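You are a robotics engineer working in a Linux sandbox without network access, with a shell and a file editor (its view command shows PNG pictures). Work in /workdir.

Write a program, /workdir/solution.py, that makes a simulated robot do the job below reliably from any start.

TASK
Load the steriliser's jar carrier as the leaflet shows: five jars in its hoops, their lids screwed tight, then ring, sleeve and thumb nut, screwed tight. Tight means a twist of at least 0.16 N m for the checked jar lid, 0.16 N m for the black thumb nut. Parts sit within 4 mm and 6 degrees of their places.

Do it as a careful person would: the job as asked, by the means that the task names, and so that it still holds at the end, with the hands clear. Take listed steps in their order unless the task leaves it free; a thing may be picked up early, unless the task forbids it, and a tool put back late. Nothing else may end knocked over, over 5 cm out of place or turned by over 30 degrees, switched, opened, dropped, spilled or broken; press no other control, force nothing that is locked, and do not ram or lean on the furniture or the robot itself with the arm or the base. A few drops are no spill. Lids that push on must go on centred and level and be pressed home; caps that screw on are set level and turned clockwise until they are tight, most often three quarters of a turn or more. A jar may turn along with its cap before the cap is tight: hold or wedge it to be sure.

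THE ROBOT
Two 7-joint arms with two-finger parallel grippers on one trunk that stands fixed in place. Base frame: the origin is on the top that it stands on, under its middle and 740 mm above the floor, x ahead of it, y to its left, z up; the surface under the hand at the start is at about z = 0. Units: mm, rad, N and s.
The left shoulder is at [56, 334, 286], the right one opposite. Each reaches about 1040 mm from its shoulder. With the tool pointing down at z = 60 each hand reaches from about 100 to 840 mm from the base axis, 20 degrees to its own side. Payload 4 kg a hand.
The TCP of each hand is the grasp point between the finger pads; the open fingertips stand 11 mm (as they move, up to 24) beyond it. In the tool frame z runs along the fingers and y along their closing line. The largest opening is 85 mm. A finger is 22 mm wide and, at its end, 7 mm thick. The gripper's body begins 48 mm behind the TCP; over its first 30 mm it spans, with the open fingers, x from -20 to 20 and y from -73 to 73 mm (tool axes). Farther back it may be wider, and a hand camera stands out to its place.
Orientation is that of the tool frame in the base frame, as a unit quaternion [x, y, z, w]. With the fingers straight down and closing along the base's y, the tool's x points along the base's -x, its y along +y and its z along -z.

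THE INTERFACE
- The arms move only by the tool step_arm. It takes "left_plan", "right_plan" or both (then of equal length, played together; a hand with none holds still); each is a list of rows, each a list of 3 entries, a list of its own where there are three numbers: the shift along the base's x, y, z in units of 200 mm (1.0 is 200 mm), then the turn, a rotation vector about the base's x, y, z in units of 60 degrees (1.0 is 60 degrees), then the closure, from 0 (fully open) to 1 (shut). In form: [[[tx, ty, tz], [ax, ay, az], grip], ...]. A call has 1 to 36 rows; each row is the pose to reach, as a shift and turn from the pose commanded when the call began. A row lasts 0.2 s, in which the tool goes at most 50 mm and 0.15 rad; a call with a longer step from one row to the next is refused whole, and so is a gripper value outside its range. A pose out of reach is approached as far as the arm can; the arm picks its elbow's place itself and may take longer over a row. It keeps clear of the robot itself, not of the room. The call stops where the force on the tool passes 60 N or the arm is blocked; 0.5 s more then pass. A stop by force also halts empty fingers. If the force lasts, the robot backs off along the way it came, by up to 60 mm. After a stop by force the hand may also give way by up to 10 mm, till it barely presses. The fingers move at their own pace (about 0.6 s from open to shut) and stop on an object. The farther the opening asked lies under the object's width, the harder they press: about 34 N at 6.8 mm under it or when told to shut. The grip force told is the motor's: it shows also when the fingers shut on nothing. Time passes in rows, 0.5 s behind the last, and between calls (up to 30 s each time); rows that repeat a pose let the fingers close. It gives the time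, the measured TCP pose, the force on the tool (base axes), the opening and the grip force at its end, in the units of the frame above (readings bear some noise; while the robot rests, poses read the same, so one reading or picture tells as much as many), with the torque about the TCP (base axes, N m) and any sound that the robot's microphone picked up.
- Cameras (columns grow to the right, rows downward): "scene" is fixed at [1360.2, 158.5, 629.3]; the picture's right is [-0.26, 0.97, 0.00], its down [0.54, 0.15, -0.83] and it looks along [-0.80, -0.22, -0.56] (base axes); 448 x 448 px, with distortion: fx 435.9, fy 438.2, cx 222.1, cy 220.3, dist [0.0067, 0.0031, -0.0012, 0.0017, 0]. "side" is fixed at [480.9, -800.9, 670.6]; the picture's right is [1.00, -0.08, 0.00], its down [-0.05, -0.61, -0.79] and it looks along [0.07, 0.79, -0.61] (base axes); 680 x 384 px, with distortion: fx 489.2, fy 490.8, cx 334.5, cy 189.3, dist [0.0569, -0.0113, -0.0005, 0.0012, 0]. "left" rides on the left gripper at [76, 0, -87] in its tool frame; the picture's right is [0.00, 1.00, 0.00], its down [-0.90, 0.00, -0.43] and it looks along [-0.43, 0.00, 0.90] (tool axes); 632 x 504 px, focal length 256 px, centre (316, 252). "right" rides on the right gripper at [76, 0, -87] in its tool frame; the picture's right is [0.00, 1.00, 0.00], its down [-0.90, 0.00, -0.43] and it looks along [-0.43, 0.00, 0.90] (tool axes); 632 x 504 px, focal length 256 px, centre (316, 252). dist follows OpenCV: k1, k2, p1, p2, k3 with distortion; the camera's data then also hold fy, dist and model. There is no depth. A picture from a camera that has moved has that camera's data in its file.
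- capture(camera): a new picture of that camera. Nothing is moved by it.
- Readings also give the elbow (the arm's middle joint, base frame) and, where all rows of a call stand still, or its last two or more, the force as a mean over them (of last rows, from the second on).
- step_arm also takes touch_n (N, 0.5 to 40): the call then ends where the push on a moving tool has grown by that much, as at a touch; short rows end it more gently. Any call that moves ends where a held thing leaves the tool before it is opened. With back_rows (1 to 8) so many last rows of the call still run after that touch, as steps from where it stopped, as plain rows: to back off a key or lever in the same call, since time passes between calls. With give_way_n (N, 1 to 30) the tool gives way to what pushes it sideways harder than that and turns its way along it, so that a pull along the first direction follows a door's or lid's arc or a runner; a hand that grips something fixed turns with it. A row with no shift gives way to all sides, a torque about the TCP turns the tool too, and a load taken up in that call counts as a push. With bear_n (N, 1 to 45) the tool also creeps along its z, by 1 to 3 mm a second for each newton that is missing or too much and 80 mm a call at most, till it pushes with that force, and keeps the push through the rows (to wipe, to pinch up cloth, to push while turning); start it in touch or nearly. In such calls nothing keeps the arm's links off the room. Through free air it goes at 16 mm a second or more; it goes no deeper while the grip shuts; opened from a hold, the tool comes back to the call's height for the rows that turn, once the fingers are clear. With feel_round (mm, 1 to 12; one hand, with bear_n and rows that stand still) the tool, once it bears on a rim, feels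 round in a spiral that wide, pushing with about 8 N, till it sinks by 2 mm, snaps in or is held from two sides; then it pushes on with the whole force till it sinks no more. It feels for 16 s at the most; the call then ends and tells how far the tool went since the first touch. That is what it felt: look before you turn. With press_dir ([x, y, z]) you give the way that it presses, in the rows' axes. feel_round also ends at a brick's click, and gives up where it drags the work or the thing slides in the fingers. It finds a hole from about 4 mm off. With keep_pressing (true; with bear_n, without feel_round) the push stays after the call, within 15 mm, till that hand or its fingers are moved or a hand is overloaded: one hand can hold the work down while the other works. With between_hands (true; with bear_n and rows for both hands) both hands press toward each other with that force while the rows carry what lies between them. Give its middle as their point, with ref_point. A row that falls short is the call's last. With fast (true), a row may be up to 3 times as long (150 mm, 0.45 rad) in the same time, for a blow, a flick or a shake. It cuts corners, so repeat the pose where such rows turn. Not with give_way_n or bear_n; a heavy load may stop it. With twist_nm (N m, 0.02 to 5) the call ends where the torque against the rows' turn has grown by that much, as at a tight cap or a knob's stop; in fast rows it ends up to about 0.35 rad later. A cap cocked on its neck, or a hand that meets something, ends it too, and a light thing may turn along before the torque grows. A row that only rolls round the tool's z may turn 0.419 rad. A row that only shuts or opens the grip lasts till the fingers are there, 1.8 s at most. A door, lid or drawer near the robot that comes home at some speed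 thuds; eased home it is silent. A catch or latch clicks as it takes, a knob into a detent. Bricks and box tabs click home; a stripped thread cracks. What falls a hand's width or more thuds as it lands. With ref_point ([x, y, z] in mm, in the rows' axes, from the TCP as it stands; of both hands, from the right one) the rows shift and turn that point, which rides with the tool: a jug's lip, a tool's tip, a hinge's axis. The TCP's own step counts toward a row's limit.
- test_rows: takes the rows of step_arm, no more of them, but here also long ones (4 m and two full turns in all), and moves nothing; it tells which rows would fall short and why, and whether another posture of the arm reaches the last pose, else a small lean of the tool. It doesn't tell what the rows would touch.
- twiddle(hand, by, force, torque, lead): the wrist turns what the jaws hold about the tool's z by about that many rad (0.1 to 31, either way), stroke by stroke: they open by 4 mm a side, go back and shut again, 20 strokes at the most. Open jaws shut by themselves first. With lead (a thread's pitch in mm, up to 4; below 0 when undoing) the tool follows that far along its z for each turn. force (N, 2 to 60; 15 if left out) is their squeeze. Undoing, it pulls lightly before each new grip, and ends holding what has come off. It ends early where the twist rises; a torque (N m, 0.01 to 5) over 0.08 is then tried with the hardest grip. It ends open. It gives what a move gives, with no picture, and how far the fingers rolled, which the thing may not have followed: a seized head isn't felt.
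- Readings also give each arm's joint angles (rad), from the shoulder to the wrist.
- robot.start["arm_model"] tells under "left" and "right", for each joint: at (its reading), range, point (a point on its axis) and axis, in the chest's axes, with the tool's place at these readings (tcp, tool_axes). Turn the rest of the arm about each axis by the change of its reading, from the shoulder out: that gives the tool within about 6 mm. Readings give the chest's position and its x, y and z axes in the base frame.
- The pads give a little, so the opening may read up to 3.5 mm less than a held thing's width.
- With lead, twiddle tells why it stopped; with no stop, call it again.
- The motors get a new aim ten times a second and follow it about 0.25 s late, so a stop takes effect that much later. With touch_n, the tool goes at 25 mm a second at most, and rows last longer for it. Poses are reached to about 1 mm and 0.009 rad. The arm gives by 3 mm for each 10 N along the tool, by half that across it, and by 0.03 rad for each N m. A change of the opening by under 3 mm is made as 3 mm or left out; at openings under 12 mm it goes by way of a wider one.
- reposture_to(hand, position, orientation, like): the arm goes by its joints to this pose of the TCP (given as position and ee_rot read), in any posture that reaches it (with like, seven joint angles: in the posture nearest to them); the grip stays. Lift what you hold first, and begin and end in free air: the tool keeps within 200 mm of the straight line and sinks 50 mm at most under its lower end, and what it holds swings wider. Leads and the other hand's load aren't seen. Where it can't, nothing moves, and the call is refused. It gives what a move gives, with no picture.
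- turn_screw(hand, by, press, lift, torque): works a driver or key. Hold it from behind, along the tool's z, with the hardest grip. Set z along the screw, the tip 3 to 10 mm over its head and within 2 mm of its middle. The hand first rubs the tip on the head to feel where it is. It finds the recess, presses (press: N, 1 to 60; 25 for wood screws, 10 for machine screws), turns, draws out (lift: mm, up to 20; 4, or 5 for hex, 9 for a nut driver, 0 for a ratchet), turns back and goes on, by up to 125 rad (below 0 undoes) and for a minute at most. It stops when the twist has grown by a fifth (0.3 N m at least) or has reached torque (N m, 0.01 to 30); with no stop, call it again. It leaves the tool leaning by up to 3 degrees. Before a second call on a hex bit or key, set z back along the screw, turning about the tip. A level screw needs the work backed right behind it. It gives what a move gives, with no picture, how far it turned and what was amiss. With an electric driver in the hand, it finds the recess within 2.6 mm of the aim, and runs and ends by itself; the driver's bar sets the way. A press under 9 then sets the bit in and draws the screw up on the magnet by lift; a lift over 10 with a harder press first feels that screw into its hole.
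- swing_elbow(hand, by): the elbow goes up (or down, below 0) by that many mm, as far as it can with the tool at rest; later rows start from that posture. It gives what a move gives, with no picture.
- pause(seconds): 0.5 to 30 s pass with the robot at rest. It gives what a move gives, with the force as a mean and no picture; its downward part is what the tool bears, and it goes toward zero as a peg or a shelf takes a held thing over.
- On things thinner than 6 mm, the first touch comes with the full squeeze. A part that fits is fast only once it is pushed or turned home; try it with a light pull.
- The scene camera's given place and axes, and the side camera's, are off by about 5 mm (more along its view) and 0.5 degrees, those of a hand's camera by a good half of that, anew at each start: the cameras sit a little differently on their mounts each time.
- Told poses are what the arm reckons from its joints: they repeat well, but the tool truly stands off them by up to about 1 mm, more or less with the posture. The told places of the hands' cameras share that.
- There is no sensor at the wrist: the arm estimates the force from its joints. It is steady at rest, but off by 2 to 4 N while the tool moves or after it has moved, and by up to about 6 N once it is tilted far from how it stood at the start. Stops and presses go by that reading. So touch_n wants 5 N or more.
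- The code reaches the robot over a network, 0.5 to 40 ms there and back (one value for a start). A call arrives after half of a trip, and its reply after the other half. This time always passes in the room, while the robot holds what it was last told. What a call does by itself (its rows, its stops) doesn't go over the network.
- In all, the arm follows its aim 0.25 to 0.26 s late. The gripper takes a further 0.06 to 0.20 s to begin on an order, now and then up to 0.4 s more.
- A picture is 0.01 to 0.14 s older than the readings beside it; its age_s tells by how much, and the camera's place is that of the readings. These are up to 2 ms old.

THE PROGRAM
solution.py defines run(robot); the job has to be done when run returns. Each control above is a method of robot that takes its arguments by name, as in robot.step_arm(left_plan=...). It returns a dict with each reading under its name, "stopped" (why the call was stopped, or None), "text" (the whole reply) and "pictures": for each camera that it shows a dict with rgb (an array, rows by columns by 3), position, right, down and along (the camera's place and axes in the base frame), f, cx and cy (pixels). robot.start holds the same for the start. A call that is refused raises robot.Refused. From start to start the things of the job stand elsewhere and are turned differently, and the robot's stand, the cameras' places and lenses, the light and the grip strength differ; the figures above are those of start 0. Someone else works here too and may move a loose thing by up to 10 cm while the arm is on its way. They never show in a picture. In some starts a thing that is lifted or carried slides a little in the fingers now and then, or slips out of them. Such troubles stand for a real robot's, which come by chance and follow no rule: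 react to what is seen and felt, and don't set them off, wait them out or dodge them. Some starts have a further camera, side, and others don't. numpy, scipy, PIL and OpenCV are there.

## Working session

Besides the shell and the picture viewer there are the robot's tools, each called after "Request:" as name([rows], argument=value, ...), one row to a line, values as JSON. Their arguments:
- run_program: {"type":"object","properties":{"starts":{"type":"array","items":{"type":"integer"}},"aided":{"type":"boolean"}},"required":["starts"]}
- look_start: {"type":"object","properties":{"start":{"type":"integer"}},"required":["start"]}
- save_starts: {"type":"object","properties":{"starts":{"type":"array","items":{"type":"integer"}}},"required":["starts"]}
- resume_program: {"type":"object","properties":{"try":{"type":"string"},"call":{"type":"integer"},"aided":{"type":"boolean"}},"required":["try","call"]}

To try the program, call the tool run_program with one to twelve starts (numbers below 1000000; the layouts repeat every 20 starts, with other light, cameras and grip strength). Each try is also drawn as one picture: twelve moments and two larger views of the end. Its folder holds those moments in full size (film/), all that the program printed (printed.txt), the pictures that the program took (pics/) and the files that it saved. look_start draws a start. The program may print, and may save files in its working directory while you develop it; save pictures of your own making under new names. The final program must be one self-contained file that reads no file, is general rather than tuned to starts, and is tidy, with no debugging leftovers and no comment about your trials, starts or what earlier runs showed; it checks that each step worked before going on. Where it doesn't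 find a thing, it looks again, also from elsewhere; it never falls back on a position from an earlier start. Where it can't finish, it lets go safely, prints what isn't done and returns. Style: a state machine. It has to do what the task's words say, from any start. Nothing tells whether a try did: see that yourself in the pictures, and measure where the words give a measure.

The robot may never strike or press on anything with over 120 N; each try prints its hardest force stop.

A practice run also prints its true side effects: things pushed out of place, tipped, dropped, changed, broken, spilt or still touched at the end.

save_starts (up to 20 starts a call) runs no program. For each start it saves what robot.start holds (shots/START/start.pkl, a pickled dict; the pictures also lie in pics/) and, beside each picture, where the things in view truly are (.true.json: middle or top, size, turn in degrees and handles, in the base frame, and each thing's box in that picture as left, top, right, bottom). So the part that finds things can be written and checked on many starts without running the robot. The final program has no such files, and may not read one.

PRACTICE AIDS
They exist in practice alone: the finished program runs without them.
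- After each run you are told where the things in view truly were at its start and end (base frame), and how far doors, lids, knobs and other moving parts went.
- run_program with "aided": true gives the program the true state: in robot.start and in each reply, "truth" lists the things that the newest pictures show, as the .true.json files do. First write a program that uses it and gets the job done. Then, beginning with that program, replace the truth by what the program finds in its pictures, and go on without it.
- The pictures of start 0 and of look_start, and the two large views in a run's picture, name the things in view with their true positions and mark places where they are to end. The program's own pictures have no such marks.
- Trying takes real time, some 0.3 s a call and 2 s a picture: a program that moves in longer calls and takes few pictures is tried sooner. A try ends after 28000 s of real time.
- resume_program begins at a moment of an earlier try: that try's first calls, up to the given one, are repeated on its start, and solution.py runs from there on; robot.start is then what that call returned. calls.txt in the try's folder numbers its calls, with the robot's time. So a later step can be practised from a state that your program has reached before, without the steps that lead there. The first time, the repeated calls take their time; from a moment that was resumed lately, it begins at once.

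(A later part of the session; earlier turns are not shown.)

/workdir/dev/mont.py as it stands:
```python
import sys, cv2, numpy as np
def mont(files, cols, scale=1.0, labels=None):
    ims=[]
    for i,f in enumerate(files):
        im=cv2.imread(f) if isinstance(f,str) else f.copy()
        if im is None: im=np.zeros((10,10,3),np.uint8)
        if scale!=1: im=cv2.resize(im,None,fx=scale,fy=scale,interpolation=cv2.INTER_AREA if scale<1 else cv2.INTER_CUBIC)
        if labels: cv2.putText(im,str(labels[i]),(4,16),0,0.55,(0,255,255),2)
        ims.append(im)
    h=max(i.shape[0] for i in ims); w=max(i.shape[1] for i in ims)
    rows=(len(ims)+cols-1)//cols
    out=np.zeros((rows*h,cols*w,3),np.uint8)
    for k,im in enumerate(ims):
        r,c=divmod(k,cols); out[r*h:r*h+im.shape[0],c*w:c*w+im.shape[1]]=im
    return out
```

```bash
cd /workdir; mkdir -p src; cat > src/a_geom.py <<'E'
import math

import cv2
import numpy as np
from scipy import ndimage
from scipy.optimize import least_squares
from scipy.spatial.transform import Rotation

# ---------------------------------------------------------------- geometry

UP = np.array([0.0, 0.0, 1.0])
FINGERS_DOWN = np.diag([-1.0, 1.0, -1.0])
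LENS = np.array([76.0, 0.0, -87.0])


def vec(*values):
    return np.array(values, float)


def unit(v):
    return np.asarray(v, float) / max(np.linalg.norm(v), 1e-12)


def norm(v):
    return float(np.linalg.norm(v))


def rot(rotvec):
    return Rotation.from_rotvec(rotvec).as_matrix()


def rotvec(matrix):
    return Rotation.from_matrix(matrix).as_rotvec()


def heading(angle):
    return vec(math.cos(angle), math.sin(angle), 0)


def bearing(v):
    return math.atan2(v[1], v[0])


def wrap(angle):
    return (angle + np.pi) % (2 * np.pi) - np.pi


def at_height(p, z):
    return vec(p[0], p[1], z)


def gap(a, b):
    """Distance between two places as seen from above."""
    return math.hypot(a[0] - b[0], a[1] - b[1])


def angle_between(a, b):
    return math.acos(float(np.clip(unit(a) @ unit(b), -1, 1)))


def swing(a, b):
    """The smallest rotation that takes direction a to direction b."""
    axis = np.cross(a, b)
    if norm(axis) < 1e-9:
        return np.eye(3) if np.dot(a, b) > 0 else rot(np.pi * across(a)[0])
    return rot(unit(axis) * angle_between(a, b))


def across(axis):
    """Two unit vectors at right angles to an axis and to each other."""
    u = unit(np.cross(axis, UP if abs(unit(axis)[2]) < 0.9 else vec(0, -1, 0)))
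    return u, np.cross(unit(axis), u)


def tool(yaw, pitch=0.0):
    """Fingers down with the camera looking along yaw; pitch lifts the fingertips that way."""
    return rot(yaw * UP) @ rot(vec(0, -pitch, 0)) @ FINGERS_DOWN


def skew(v):
    return np.array([[0, -v[2], v[1]], [v[2], 0, -v[0]], [-v[1], v[0], 0]], float)


class Chain:
    """Kinematics of one seven-joint arm, for many postures at once."""

    def __init__(self, model, chest):
        self.low, self.high = np.array(model["range"]).T
        self.axes = np.array([unit(a) for a in model["axis"]])
        self.points = np.array(model["point"]) + chest
        self.tcp = np.array(model["tcp"]) + chest
        self.frame = Rotation.from_matrix(np.array(model["tool_axes"]).T).as_matrix()
        p, R, points, axes = self.forward(-np.array(model["at"]))
        self.tcp, self.frame, self.points, self.axes = p[0], R[0], points[0], axes[0]
        self.shoulder = at_height(self.points[0], self.points[1][2])
        self.upper, self.fore = np.diff(self.points[[1, 3, 5], 2])
        self.hand = self.tcp[2] - self.points[5][2]
        self.signs = np.sign(self.axes.sum(1))

    def forward(self, q):
        """Tool place and axes, and a point and direction on each joint's axis."""
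        q = np.atleast_2d(q)
        R, t = np.tile(np.eye(3), (len(q), 1, 1)), np.zeros((len(q), 3))
        points, axes = np.empty((len(q), 7, 3)), np.empty((len(q), 7, 3))
        sin, cos = np.sin(q)[:, :, None, None], np.cos(q)[:, :, None, None]
        for i in range(7):
            points[:, i], axes[:, i] = R @ self.points[i] + t, R @ self.axes[i]
            K = skew(self.axes[i])
            R = R @ (np.eye(3) + sin[:, i] * K + (1 - cos[:, i]) * (K @ K))
            t = points[:, i] - R @ self.points[i]
        return R @ self.tcp + t, R @ self.frame, points, axes

    def refine(self, q, p, R, rounds=8):
        """The postures nearest to q that reach the pose, and which of them truly do."""
        q = np.atleast_2d(q).copy()
        for i in range(rounds + 1):
            tcp, frame, points, axes = self.forward(q)
            turn = Rotation.from_matrix(R @ frame.transpose(0, 2, 1)).as_rotvec()
            miss = np.hstack([(p - tcp) / 300, turn])
            good = np.abs(miss).max(1) < 2e-4
            if good.all() or i == rounds:
                break
            J = np.concatenate([np.cross(axes, tcp[:, None] - points) / 300, axes], axis=2)
            step = (J @ np.linalg.solve(J.transpose(0, 2, 1) @ J + 1e-5 * np.eye(6), miss[..., None]))[..., 0]
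            q += step * np.minimum(1, 0.5 / np.maximum(np.abs(step).max(1, keepdims=True), 1e-9))
        return q, good

    def slack(self, q):
        """How far the nearest joint is from its end."""
        return np.minimum(q - self.low, self.high - q).min(-1)

    def postures(self, p, R, swivels=np.radians(np.arange(-90, 91, 15))):
        """Postures that reach the pose, with the elbow swung to several places."""
        reach = p - self.hand * R[:, 2] - self.shoulder
        d = norm(reach)
        if not 235 < d < self.upper + self.fore - 4:
            return np.empty((0, 7))
        line = reach / d
        high = unit(UP - line[2] * line)
        along = (d * d + self.upper ** 2 - self.fore ** 2) / (2 * d)
        out = math.sqrt(self.upper ** 2 - along ** 2)
        upper = (along * line + out * (np.cos(swivels)[:, None] * high
                                       + np.sin(swivels)[:, None] * np.cross(line, high))) / self.upper
        fore = (reach - self.upper * upper) / self.fore
        hinge = np.cross(upper, fore)
        hinge /= np.linalg.norm(hinge, axis=1, keepdims=True)
        first = euler_zyz(np.stack([np.cross(hinge, upper), hinge, upper], axis=2))
        last = euler_zyz(np.stack([np.cross(hinge, fore), hinge, fore], axis=1) @ R @ self.frame.T)
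        bend = np.arccos(np.clip((upper * fore).sum(1), -1, 1))
        q = np.column_stack([first, bend, last])
        leaning_back = q * vec(1, -1, 1, 1, 1, 1, 1) + vec(np.pi, 0, np.pi, 0, 0, 0, 0)
        q = np.where((np.abs(q[:, 2]) > 2.4)[:, None], leaning_back, q)
        q, good = self.refine(wrap(q * self.signs), p, R)
        return q[good & (self.slack(q) > 0.04)]


def euler_zyz(R):
    return np.column_stack([np.arctan2(R[:, 1, 2], R[:, 0, 2]), np.arccos(np.clip(R[:, 2, 2], -1, 1)),
                            np.arctan2(R[:, 2, 1], -R[:, 2, 0])])
E
cat > dev/t1.py <<'E'
exec(open('src/a_geom.py').read())
import pickle,time
np.set_printoptions(precision=2,suppress=True,linewidth=160)
S=pickle.load(open('shots/0/start.pkl','rb'))
for h in ('left','right'):
    c=Chain(S['arm_model'][h],np.array(S['chest position']))
    print(c.signs,c.upper,c.fore,c.hand,c.forward(S[h+'_joint angles'])[0],S[h+'_position'])
    t=time.time();q=c.postures(vec(480,0,100),tool(0));print(time.time()-t);print(np.c_[q,c.forward(q)[2][:,3]])
E
python3 dev/t1.py
```

```text
[-1.  1.  1.  1.  1.  1.  1.] 420.8241469945301 314.43625116990574 309.50014335342473 [[396.32 234.8  339.7 ]] [396.0, 234.3, 339.4]
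0.0012662410736083984
[[  0.08   1.4   -1.68   1.45   1.42   1.7    1.6  473.71 310.85 362.32]
 [  0.07   1.26  -1.47   1.45   1.25   1.51   1.65 458.26 313.48 421.78]
 [  0.1    1.11  -1.24   1.45   1.06   1.34   1.73 434.09 303.59 477.47]
 [  0.16   0.98  -0.99   1.45   0.85   1.18   1.85 402.66 281.73 525.86]
 [  0.28   0.86  -0.71   1.46   0.6    1.05   2.02 365.83 249.09 563.81]
 [  0.45   0.77  -0.37   1.47   0.32   0.96   2.23 325.97 207.64 588.53]
 [  0.66   0.74  -0.     1.48  -0.     0.93   2.48 285.94 160.26 598.04]
 [  0.88   0.75   0.37   1.49  -0.31   0.96   2.72 248.6  110.31 591.63]
 [  1.07   0.82   0.72   1.5   -0.59   1.05   2.94 216.38  61.04 569.68]
 [  1.32   1.21   1.51   1.51  -1.21   1.53  -2.97 170.26 -51.   427.51]
 [  1.32   1.37   1.72   1.51  -1.37   1.73  -2.92 175.95 -66.98 365.56]]
[ 1.  1. -1.  1. -1.  1. -1.] 420.78418252678716 314.376684759176 309.49995418192736 [[ 443.37 -123.17  283.51]] [443.1, -123.4, 283.0]
0.0009441375732421875
[[   1.32    1.37    1.72    1.51   -1.37    1.73   -2.92  175.87   66.79  365.6 ]
 [   1.32    1.21    1.51    1.51   -1.21    1.53   -2.97  170.2    50.81  427.53]
 [   1.07    0.82    0.72    1.5    -0.59    1.05    2.93  216.39  -61.19  569.61]
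 [   0.88    0.75    0.37    1.49   -0.31    0.96    2.72  248.62 -110.42  591.54]
 [   0.66    0.74    0.      1.48   -0.      0.93    2.48  285.97 -160.33  597.93]
 [   0.45    0.77   -0.37    1.47    0.31    0.96    2.23  325.99 -207.66  588.42]
 [   0.28    0.86   -0.71    1.46    0.6     1.05    2.02  365.84 -249.06  563.72]
 [   0.16    0.98   -0.99    1.45    0.85    1.18    1.85  402.66 -281.67  525.8 ]
 [   0.1     1.11   -1.24    1.45    1.06    1.34    1.73  434.08 -303.51  477.43]
 [   0.07    1.26   -1.47    1.45    1.25    1.51    1.65  458.25 -313.39  421.78]
 [   0.08    1.4    -1.68    1.45    1.42    1.7     1.6   473.68 -310.77  362.35]]
```

```bash
cd /workdir; cat > dev/x2.py <<'E'
np.set_printoptions(precision=3,suppress=True,linewidth=160)
def run(robot):
    st={'r':robot.start}
    C={h:Chain(robot.start['arm_model'][h],np.array(robot.start['chest position'])) for h in ('left','right')}
    def go(h,p,R,sw=(-30,-15,0,15,30)):
        q0=np.array(st['r'][h+'_joint angles'])
        Q=C[h].postures(vec(*p),R,np.radians(sw))
        if not len(Q): print('none',h,p); return False
        q=Q[np.argmin(np.abs(Q-q0).sum(1))]
        t0=st['r']['time']
        try:
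            r=robot.reposture_to(hand=h,position=list(map(float,p)),orientation=list(Rotation.from_matrix(R).as_quat()),like=list(q))
        except robot.Refused as e:
            print('REFUSED',e); return False
        st['r']=r
        print(h,'dt %.1f'%(r['time']-t0),'dq',np.abs(q-q0).max().round(2),'qerr',np.array(r[h+'_joint angles'])-q,'perr',np.array(r[h+'_position'])-p,r['stopped'],[l for l in r['text'].split('\n') if not l.startswith(('left_','right_','time','chest')) and 'allow' not in l])
        return True
    def look(h,target,dist,az,el,sw=(-30,-15,0,15,30)):
        az,el=np.radians(az),np.radians(el)
        al=heading(az)*np.cos(el)-UP*np.sin(el)
        R=tool(az,np.radians(64.4)-el)
        if go(h,vec(*target)-al*dist-R@LENS,R,sw):
            robot.capture(camera=h); print('pic',robot._n,target,dist,np.degrees(az))
    n=heading(np.radians(132)); t=heading(np.radians(42))
    go('left',[420,420,380],tool(0))
    c=vec(275,186,133)
    go('right',[500,-100,330],tool(1.2))
    look('right',c,300,132,45)
    look('right',c-t*100+n*30+UP*45,190,132,50)
    look('right',c+t*100+n*30+UP*45,190,132,50)
    look('right',c+t*100-n*45-UP*55,190,132,50)
    look('right',c-t*100-n*45-UP*55,190,132,50)
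    look('right',[463,-11,30],280,100,80)
    look('right',[463,-11,30],280,100,64)
    look('right',[463,-11,60],240,100,45)
    look('right',[463,-11,130],150,100,35)
    look('right',[488,-219,50],170,100,35)
    look('right',[555,-159,17],140,100,45)
    look('right',[555,-159,17],140,100,64)
    go('right',[450,-250,300],tool(1.3))
    look('left',[567,196,20],320,-45,64)
    look('left',[567,196,20],170,-45,64)
    look('left',[567,196,20],170,-45,45)
    look('left',[705,252,11],140,-45,45)
    look('left',[865,90,20],200,-25,40)
    go('left',[600,200,330],tool(-0.6))
    go('left',[600,100,330],tool(-np.pi/2,np.radians(60)))
    go('right',[600,-200,300],tool(0))
    robot.capture(camera='left')
    go('right',[600,-200,300],tool(np.pi/2))
    robot.capture(camera='left')
    robot.capture(camera='side')
E
cat src/a_geom.py dev/x2.py > solution.py
```

```text
(no output)
```

Request:
run_program(starts=[0])

```text
start 0: the program ran to its end; ended at 110 s after 44 calls; force stops 0; side effects: none; picture: runs/003_start0/film.png
truly, at the start (base frame, mm): jar carrier middle [463.0, -11.0, 92.0], turned 45.0 degrees; small rillettes jar middle [308.0, -127.0, 45.0], turned 91.0 degrees; small rillettes jar middle [258.0, -248.0, 45.0], turned -28.0 degrees; small rillettes jar middle [488.0, -219.0, 45.0], turned 45.0 degrees; small rillettes jar middle [329.0, -309.0, 45.0], turned -168.0 degrees; small rillettes jar middle [357.0, -207.0, 45.0], turned 15.0 degrees; clamping ring middle [567.0, 196.0, 23.0], turned 42.0 degrees; wooden sleeve middle [865.0, 90.0, 20.0], turned 64.0 degrees; checked jar lid middle [555.0, -159.0, 17.0], turned 45.0 degrees; checked jar lid middle [631.0, -111.0, 17.0], turned -144.0 degrees; checked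 jar lid middle [685.0, 77.0, 17.0], turned -48.0 degrees; checked jar lid middle [761.0, -11.0, 15.0], turned -89.0 degrees; checked jar lid middle [787.0, 316.0, 5.0], turned -33.0 degrees; black thumb nut middle [705.0, 252.0, 11.0], turned -80.0 degrees; leaflet middle [275.0, 186.0, 133.0], turned 42.0 degrees; jar board middle [488.0, -35.0, 13.0], turned 45.0 degrees
truly, at the end (base frame, mm): jar carrier middle [463.0, -11.0, 92.0], turned 45.0 degrees; small rillettes jar middle [308.0, -127.0, 45.0], turned 91.0 degrees; small rillettes jar middle [258.0, -248.0, 45.0], turned -28.0 degrees; small rillettes jar middle [553.0, -148.0, 45.0], turned 48.0 degrees; small rillettes jar middle [329.0, -309.0, 45.0], turned -168.0 degrees; small rillettes jar middle [357.0, -207.0, 45.0], turned 15.0 degrees; clamping ring middle [567.0, 196.0, 23.0], turned 42.0 degrees; wooden sleeve middle [865.0, 90.0, 20.0], turned 64.0 degrees; checked jar lid middle [600.0, -125.0, 17.0], turned 32.0 degrees; checked jar lid middle [649.0, -103.0, 17.0], turned -143.0 degrees; checked jar lid middle [685.0, 77.0, 17.0], turned -48.0 degrees; checked jar lid middle [761.0, -11.0, 15.0], turned -89.0 degrees; checked jar lid middle [787.0, 316.0, 5.0], turned -33.0 degrees; black thumb nut middle [705.0, 252.0, 11.0], turned -80.0 degrees; jar board middle [488.0, -35.0, 13.0], turned 45.0 degrees; leaflet middle [275.0, 186.0, 133.0], turned 42.0 degrees
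truly, parts that move: cheese mill crank turns from 0 (shut) to 360 (open) degrees: -0 at the start, -0 to -0 on the way, -0 at the end
 0.388 -0.295 -0.282] None []
pic 11 [379.425 219.472  78.   ] 190 132.0
right dt 2.7 dq 0.79 qerr [ 0.022 -0.01   0.035  0.007 -0.033 -0.008  0.031] perr [-0.483  0.131 -0.182] None []
pic 13 [230.796  85.645  78.   ] 190 132.0
right dt 2.8 dq 0.66 qerr [ 0.012 -0.007  0.032  0.002 -0.022 -0.009  0.019] perr [ 0.105 -0.165 -0.213] None []
pic 15 [463, -11, 30] 280 100.0
right dt 1.6 dq 0.32 qerr [ 0.003 -0.006  0.01   0.007 -0.006 -0.009  0.009] perr [-0.012 -0.563 -0.195] None []
pic 17 [463, -11, 30] 280 100.0
right dt 2.0 dq 0.45 qerr [-0.008  0.007 -0.016 -0.009  0.014  0.01  -0.013] perr [-0.003  0.073 -0.29 ] None []
pic 19 [463, -11, 60] 240 100.0
right dt 1.8 dq 0.26 qerr [ 0.018 -0.007  0.028  0.002 -0.022  0.005  0.021] perr [-0.323 -0.26   0.05 ] None []
pic 21 [463, -11, 130] 150 100.0
right dt 2.1 dq 0.47 qerr [ 0.019 -0.006  0.032 -0.    -0.025  0.009  0.023] perr [-0.368 -0.426  0.179] None []
pic 23 [488, -219, 50] 170 100.0
right dt 1.9 dq 0.41 qerr [ 0.01   0.02   0.008 -0.033  0.013  0.052 -0.02 ] perr [-3.224 -1.064 -4.179] None []
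pic 25 [555, -159, 17] 140 100.0
right dt 1.8 dq 0.42 qerr [-0.004 -0.001 -0.005  0.001  0.    -0.003 -0.   ] perr [ 0.045  0.198 -0.064] None []
pic 27 [555, -159, 17] 140 100.0
right dt 2.2 dq 0.56 qerr [ 0.009 -0.     0.018  0.    -0.007  0.001  0.011] perr [-0.4 -0.5  0.1] None []
left dt 17.7 dq 5.96 qerr [ 0.043 -0.033  0.09   0.    -0.062 -0.023  0.057] perr [ 0.024 -0.424  0.153] None []
pic 30 [567, 196, 20] 320 -45.0
left dt 2.0 dq 0.44 qerr [ 0.035 -0.009  0.067 -0.002 -0.065 -0.007  0.051] perr [ 0.228 -0.528 -0.528] None []
pic 32 [567, 196, 20] 170 -45.0
left dt 2.3 dq 0.54 qerr [ 0.002 -0.004  0.006  0.002 -0.012 -0.002  0.012] perr [-0.123  0.123  0.208] None []
pic 34 [567, 196, 20] 170 -45.0
left dt 2.2 dq 0.56 qerr [ 0.     0.002 -0.001 -0.007 -0.001  0.009  0.001] perr [-0.523  0.123 -0.479] None []
pic 36 [705, 252, 11] 140 -45.0
left dt 2.3 dq 0.51 qerr [ 0.004 -0.001  0.008 -0.001 -0.001  0.003 -0.   ] perr [-0.646 -0.11  -0.424] None []
pic 38 [865, 90, 20] 200 -25.0
left dt 3.0 dq 0.78 qerr [ 0.019 -0.003  0.049  0.003 -0.031 -0.001  0.017] perr [0.  0.8 0.1] None []
left dt 5.3 dq 1.61 qerr [-0.019  0.003 -0.033 -0.009  0.021 -0.008 -0.015] perr [-0.2  0.1 -0.4] None []
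right dt 14.9 dq 4.94 qerr [-0.026  0.004 -0.051 -0.007  0.026  0.006 -0.021] perr [ 0.3  0.  -0.3] None []
right dt 14.2 dq 4.69 qerr [ 0.007 -0.003  0.012  0.004 -0.005 -0.003  0.004] perr [ 0.   0.2 -0.1] None []
```

```bash
cd /workdir; ls runs/003_start0/pics | grep png | tr '\n' ' '; head -12 runs/003_start0/printed.txt | cut -c1-200; python3 - <<'E'
import sys; sys.path.insert(0,'dev')
from mont import *
import glob
f=sorted(glob.glob('runs/003_start0/pics/0[0-9][0-9]_right.png'))[1:]
ims=[cv2.rotate(cv2.imread(x),cv2.ROTATE_180)[130:] for x in f[1:5]]
cv2.imwrite('v/a.png',mont(ims,2,1.5))
E
```

```text
000_left.png 000_right.png 000_scene.png 000_side.png 005_right.png 007_right.png 010_right.png 012_right.png 014_right.png 017_right.png 019_right.png 021_right.png 024_right.png 026_right.png 028_right.png 031_right.png 035_left.png 037_left.png 039_left.png 042_left.png 044_left.png 051_left.png 054_left.png 055_side.png left dt 3.3 dq 0.88 qerr [-0.004  0.004 -0.006  0.001  0.002 -0.001  0.001] perr [0.6 0.2 0. ] None []
right dt 15.3 dq 5.07 qerr [-0.003 -0.001 -0.006  0.001  0.006  0.001 -0.007] perr [ 0.  -0.4  0.1] None []
right dt 2.6 dq 0.69 qerr [-0.014  0.007 -0.035  0.003  0.026 -0.001 -0.017] perr [-0.841  0.197  0.084] None []
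pic 5 [275. 186. 133.] 300 132.0
right dt 1.8 dq 0.4 qerr [ 0.028 -0.025  0.058  0.003 -0.04  -0.011  0.037] perr [-0.199 -0.105 -0.182] None []
pic 7 [180.612 141.381 178.   ] 190 132.0
right dt 2.9 dq 0.84 qerr [ 0.002  0.002  0.003 -0.003 -0.002  0.002  0.004] perr [-0.328  0.469 -1.082] None []
pic 9 [329.241 275.207 178.   ] 190 132.0
right dt 1.5 dq 0.31 qerr [ 0.012 -0.008  0.038  0.002 -0.037 -0.006  0.024] perr [ 0.388 -0.295 -0.282] None []
pic 11 [379.425 219.472  78.   ] 190 132.0
right dt 2.7 dq 0.79 qerr [ 0.022 -0.01   0.035  0.007 -0.033 -0.008  0.031] perr [-0.483  0.131 -0.182] None []
pic 13 [230.796  85.645  78.   ] 190 132.0
```

View /workdir/v/a.png

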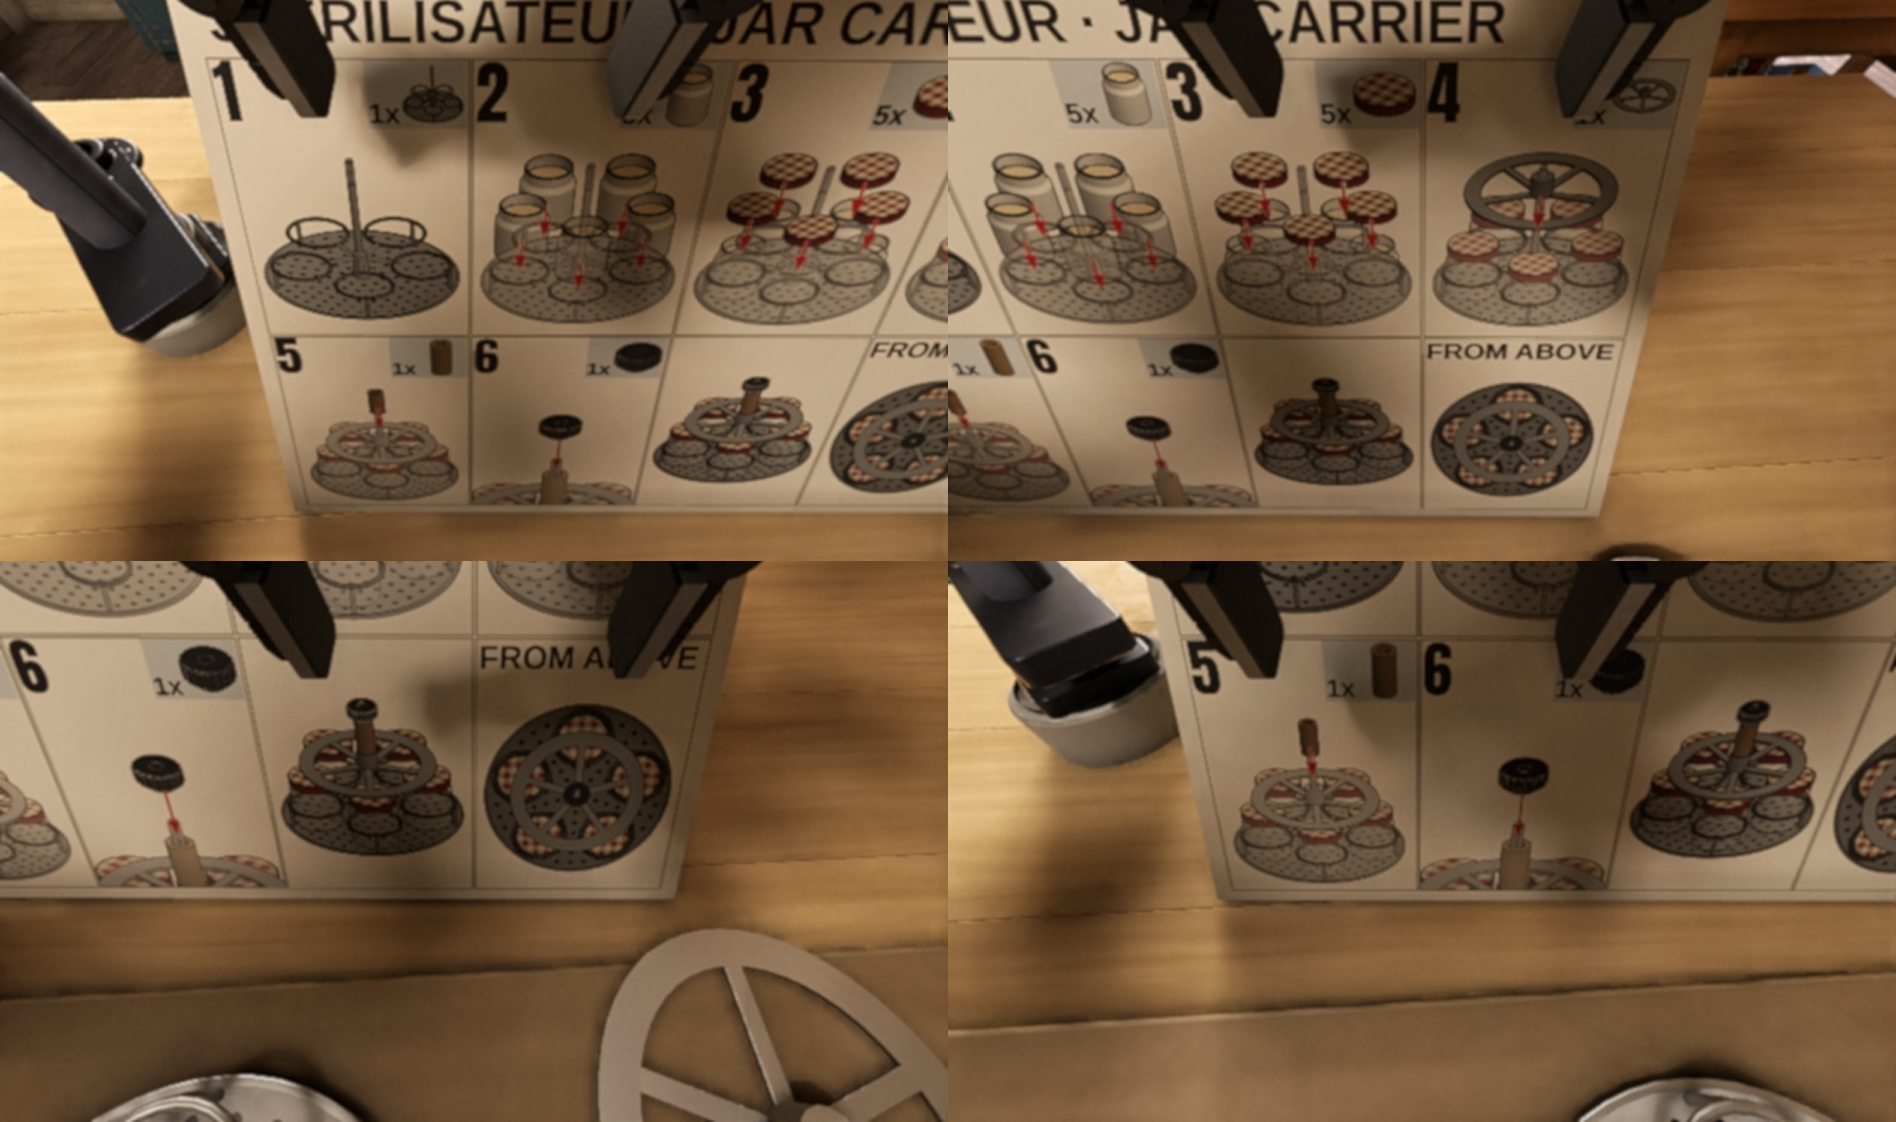

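```bash
cd /workdir; python3 - <<'E'
import sys; sys.path.insert(0,'dev')
from mont import *
d='runs/003_start0/pics/'
g=lambda n: cv2.rotate(cv2.imread(d+n+'.png'),cv2.ROTATE_180)
a=g('012_right')[205:350,175:460]
a=cv2.resize((255*(a/255.)**0.7).astype(np.uint8),None,fx=5,fy=5,interpolation=cv2.INTER_CUBIC)
cv2.imwrite('v/a.png',a)
cv2.imwrite('v/b.png',mont([g(n)[100:420,130:500] for n in ('017_right','019_right','021_right','024_right')],2,2.4))
E
```

```text
(no output)
```

View /workdir/v/a.png

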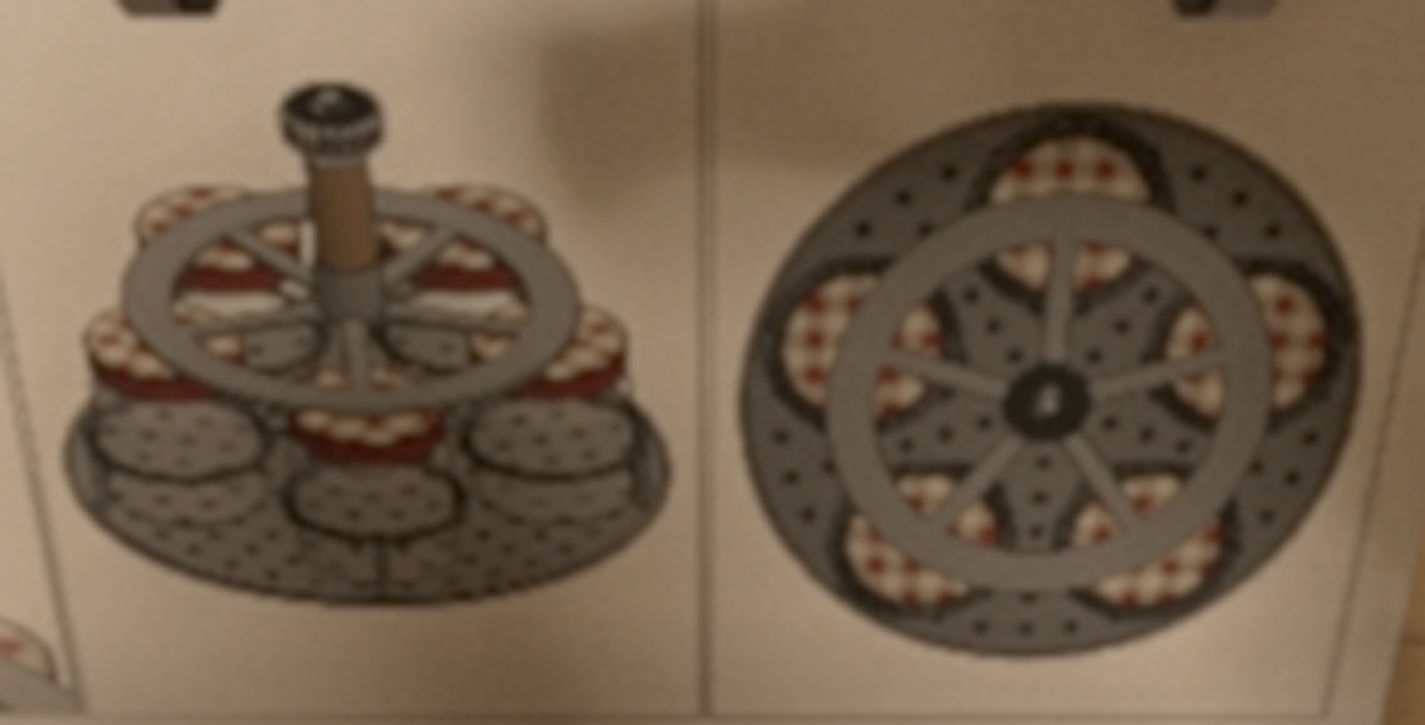

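View /workdir/v/b.png

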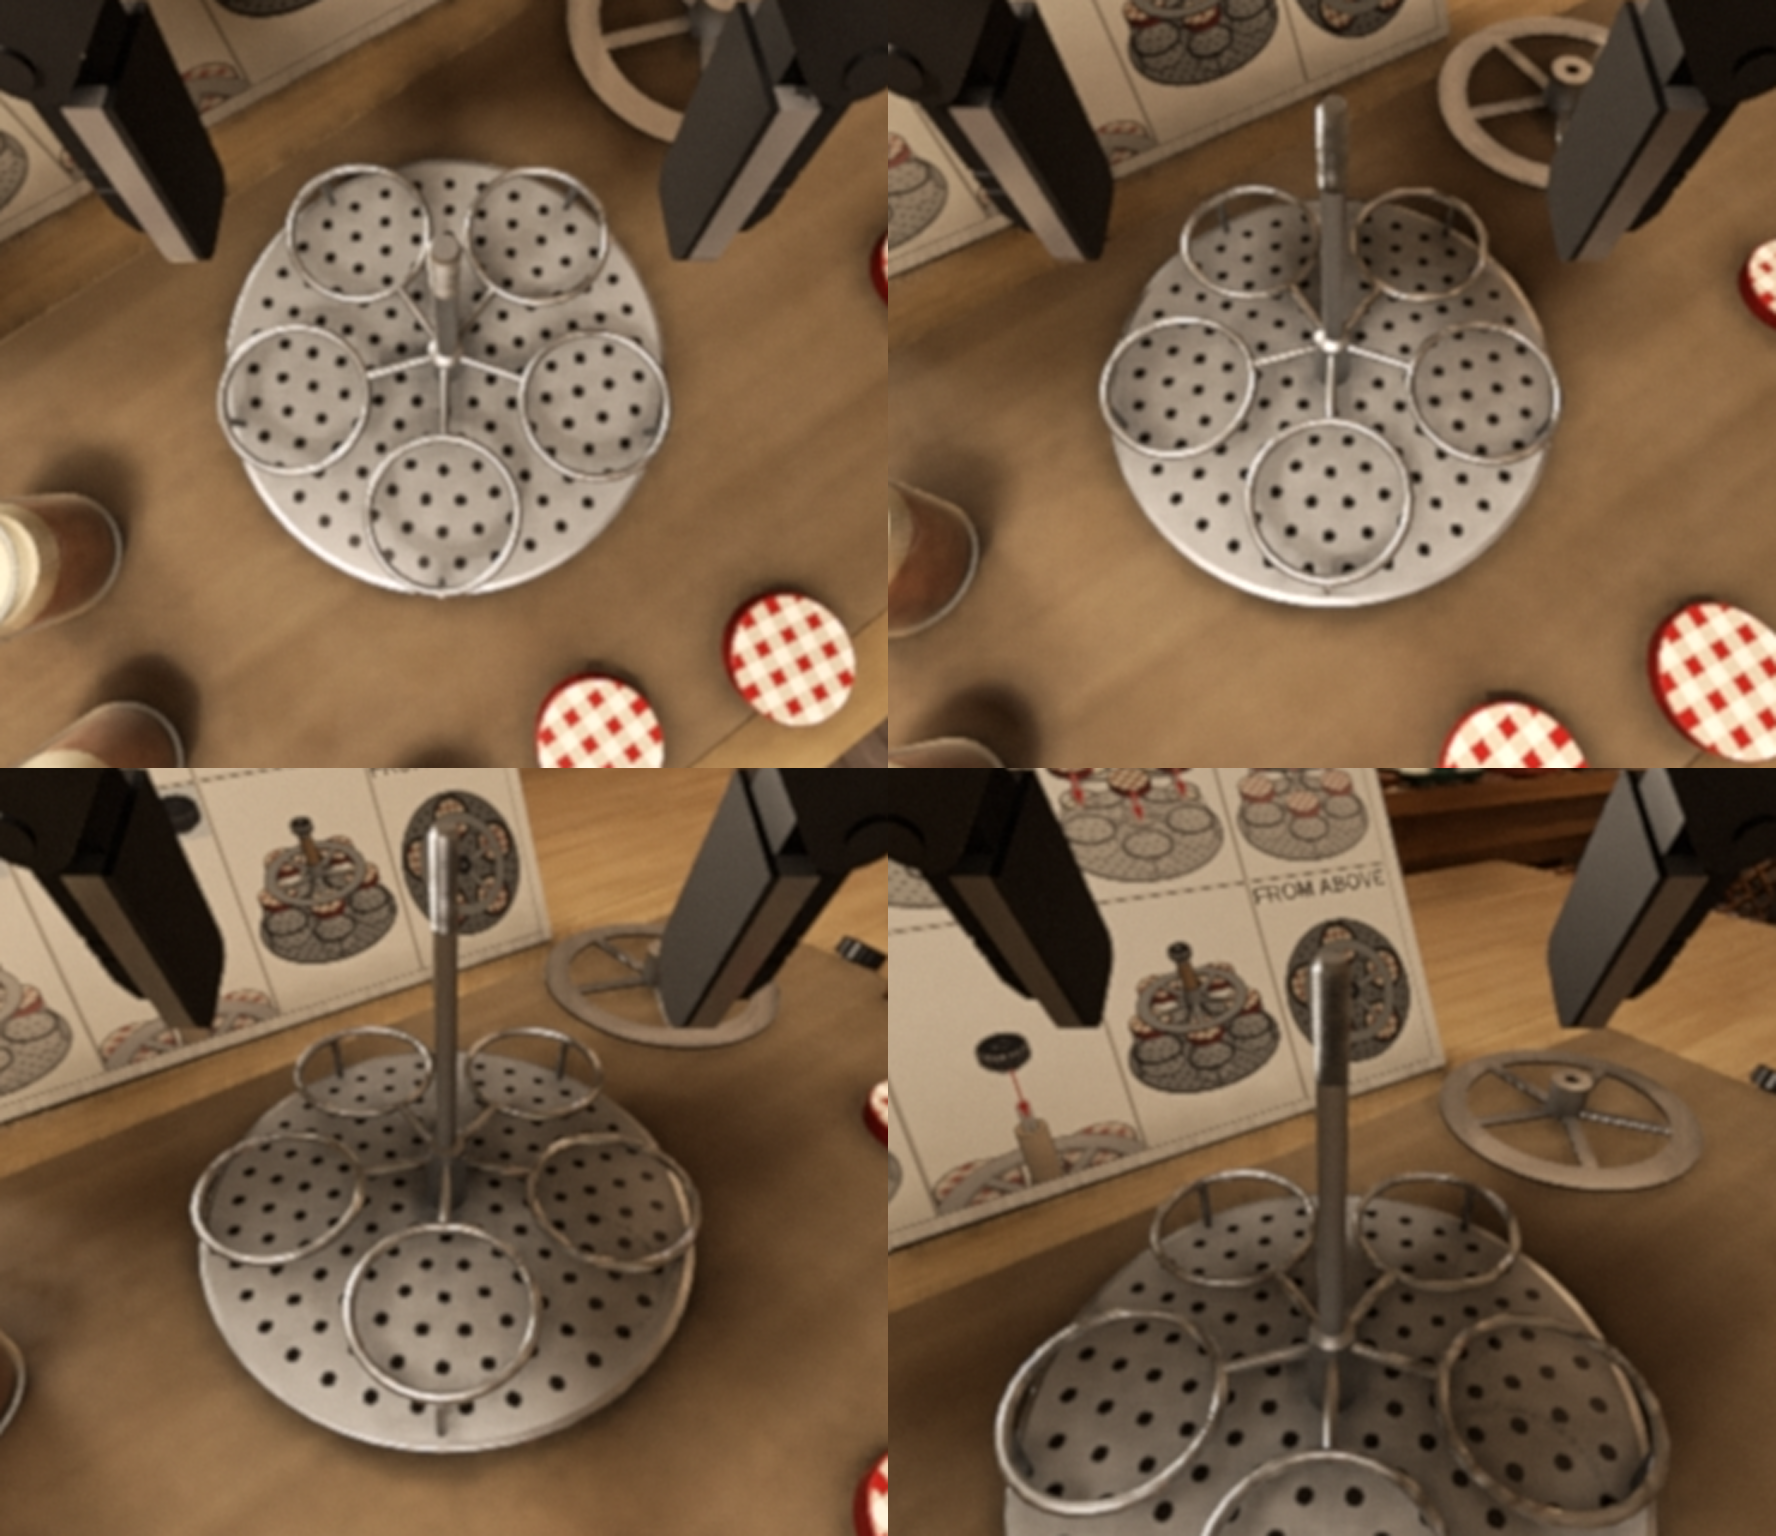

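```bash
cd /workdir; python3 - <<'E'
import sys; sys.path.insert(0,'dev')
from mont import *
d='runs/003_start0/pics/'
g=lambda n: cv2.rotate(cv2.imread(d+n+'.png'),cv2.ROTATE_180)
cv2.imwrite('v/a.png',mont([g(n)[140:380,180:450] for n in ('026_right','028_right','037_left','039_left','042_left','044_left')],3,2.2))
gam=lambda a:(255*(a/255.)**0.55).astype(np.uint8)
cv2.imwrite('v/b.png',mont([gam(g(n)) for n in ('051_left','054_left')],2,1.4))
E
```

```text
(no output)
```

View /workdir/v/a.png

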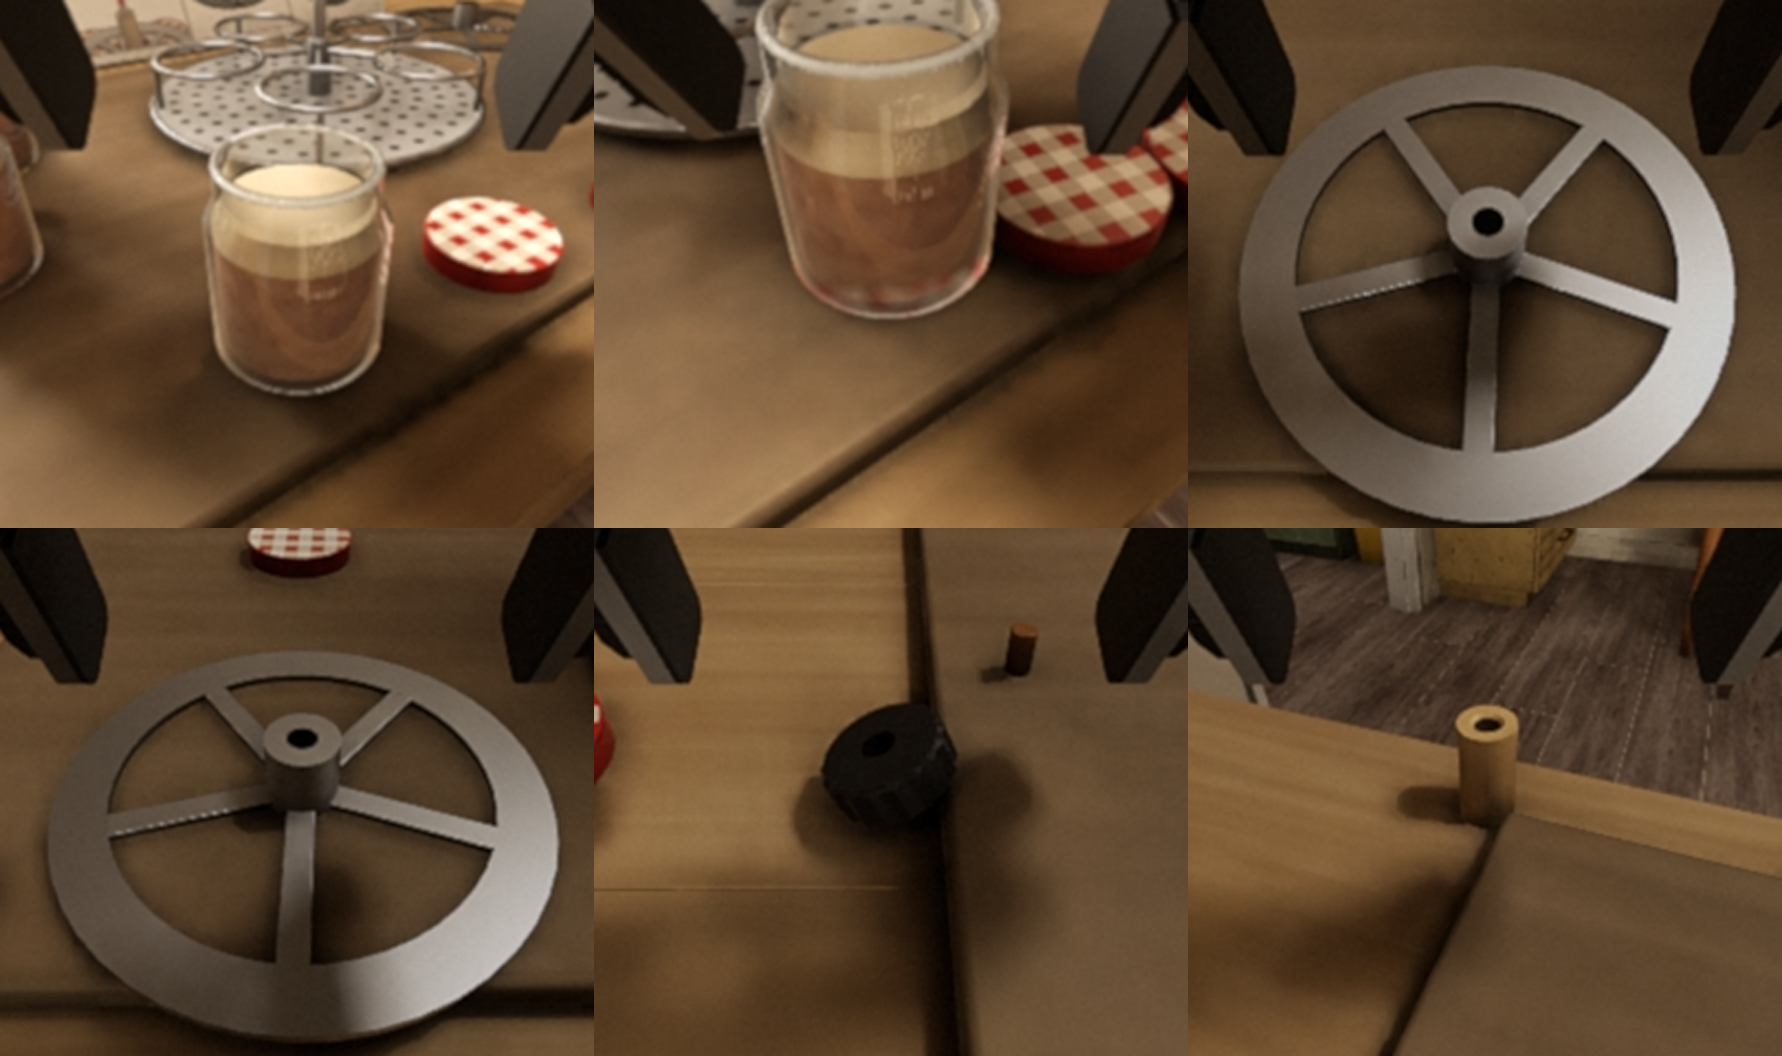

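View /workdir/v/b.png

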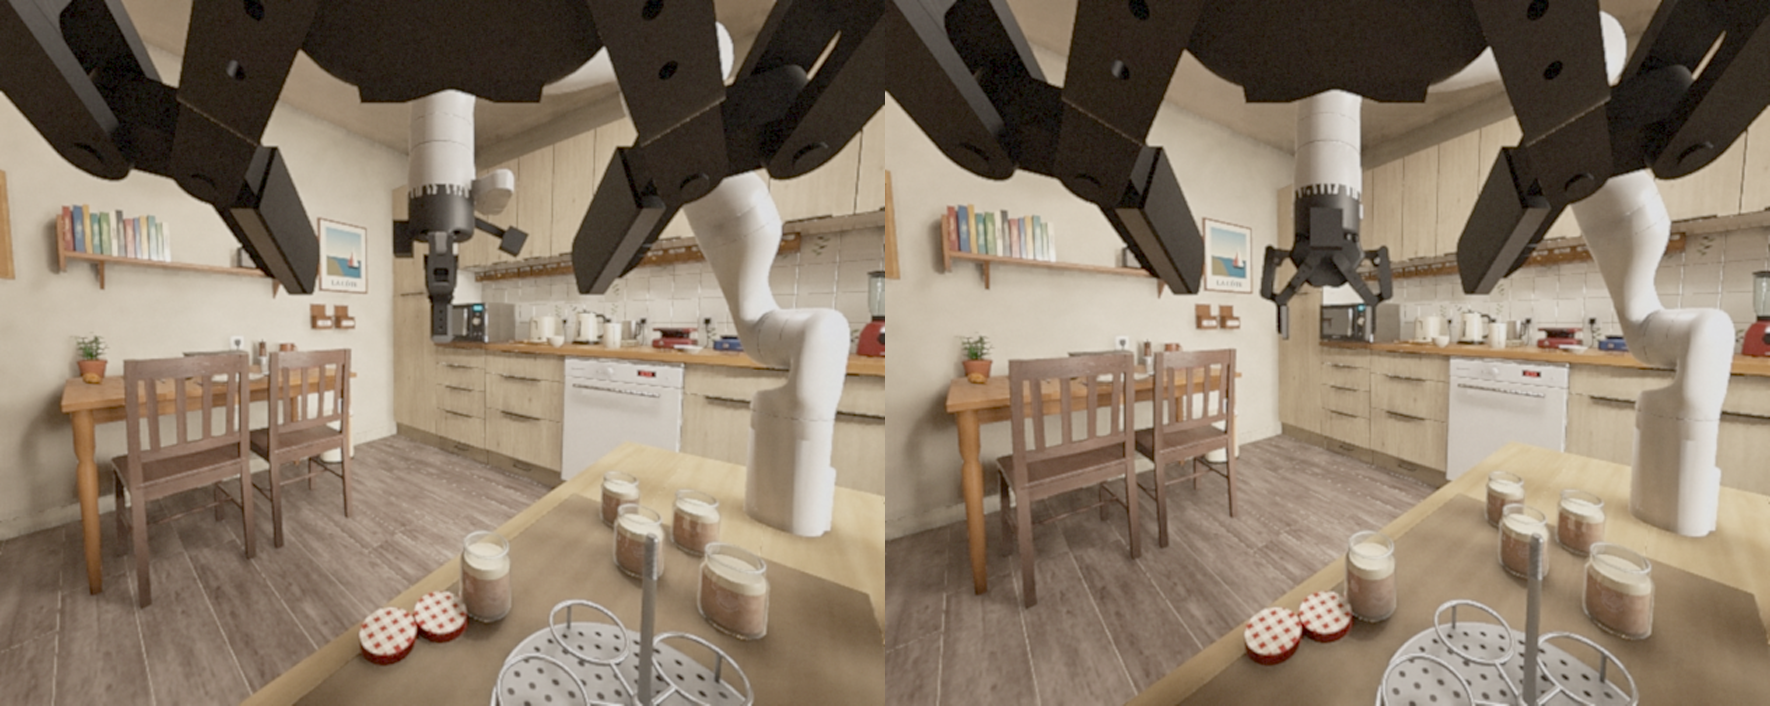

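```bash
cd /workdir; cat > dev/common.py <<'E'
import sys,json,glob,pickle,os,time
sys.path.insert(0,'/workdir/dev')
from mont import mont
import cv2, numpy as np
np.set_printoptions(precision=2,suppress=True,linewidth=170)
def loadpic(path):
    path=path.replace('.png','')
    d=json.load(open(path+'.json')); d['rgb']=cv2.imread(path+'.png')[:,:,::-1].copy()
    for k in ('position','right','down','along'): d[k]=np.array(d[k])
    return d
def proj(d,P):
    X=(np.asarray(P,float)-d['position'])@np.array([d['right'],d['down'],d['along']]).T
    return X[...,:2]/X[...,2:]*d['f']+[d['cx'],d['cy']]
def rectify(d,o,u,v,hu,hv,res):
    a=np.arange(-hu,hu+1e-6,res);b=np.arange(-hv,hv+1e-6,res)
    P=np.array(o,float)+a[None,:,None]*np.array(u)+b[:,None,None]*np.array(v)
    m=proj(d,P).astype(np.float32)
    return cv2.remap(d['rgb'][:,:,::-1].copy(),m[...,0],m[...,1],cv2.INTER_CUBIC)
def grid(im,hu,hv,res,step=10):
    im=im.copy();o=im.copy()
    for a in np.arange(-(hu//step)*step,hu+1,step):
        x=int(round((a+hu)/res));cv2.line(im,(x,0),(x,im.shape[0]),(0,255,0) if a%(5*step) else (0,255,255),1)
    for a in np.arange(-(hv//step)*step,hv+1,step):
        x=int(round((a+hv)/res));cv2.line(im,(0,x),(im.shape[1],x),(0,255,0) if a%(5*step) else (0,255,255),1)
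    return cv2.addWeighted(im,0.3,o,0.7,0)
gam=lambda a,g=0.6:(255*(a/255.)**g).astype(np.uint8)
E
python3 - <<'E'
exec(open('dev/common.py').read())
d='runs/003_start0/pics/'
a=rectify(loadpic(d+'051_left'),[600,-200,400],[-1,0,0],[0,0,-1],120,130,0.33)
b=rectify(loadpic(d+'054_left'),[600,-200,400],[-1,0,0],[0,0,-1],120,130,0.33)
cv2.imwrite('v/a.png',mont([grid(gam(x),120,130,0.33) for x in (a,b)],2))
E
```

```text
(no output)
```

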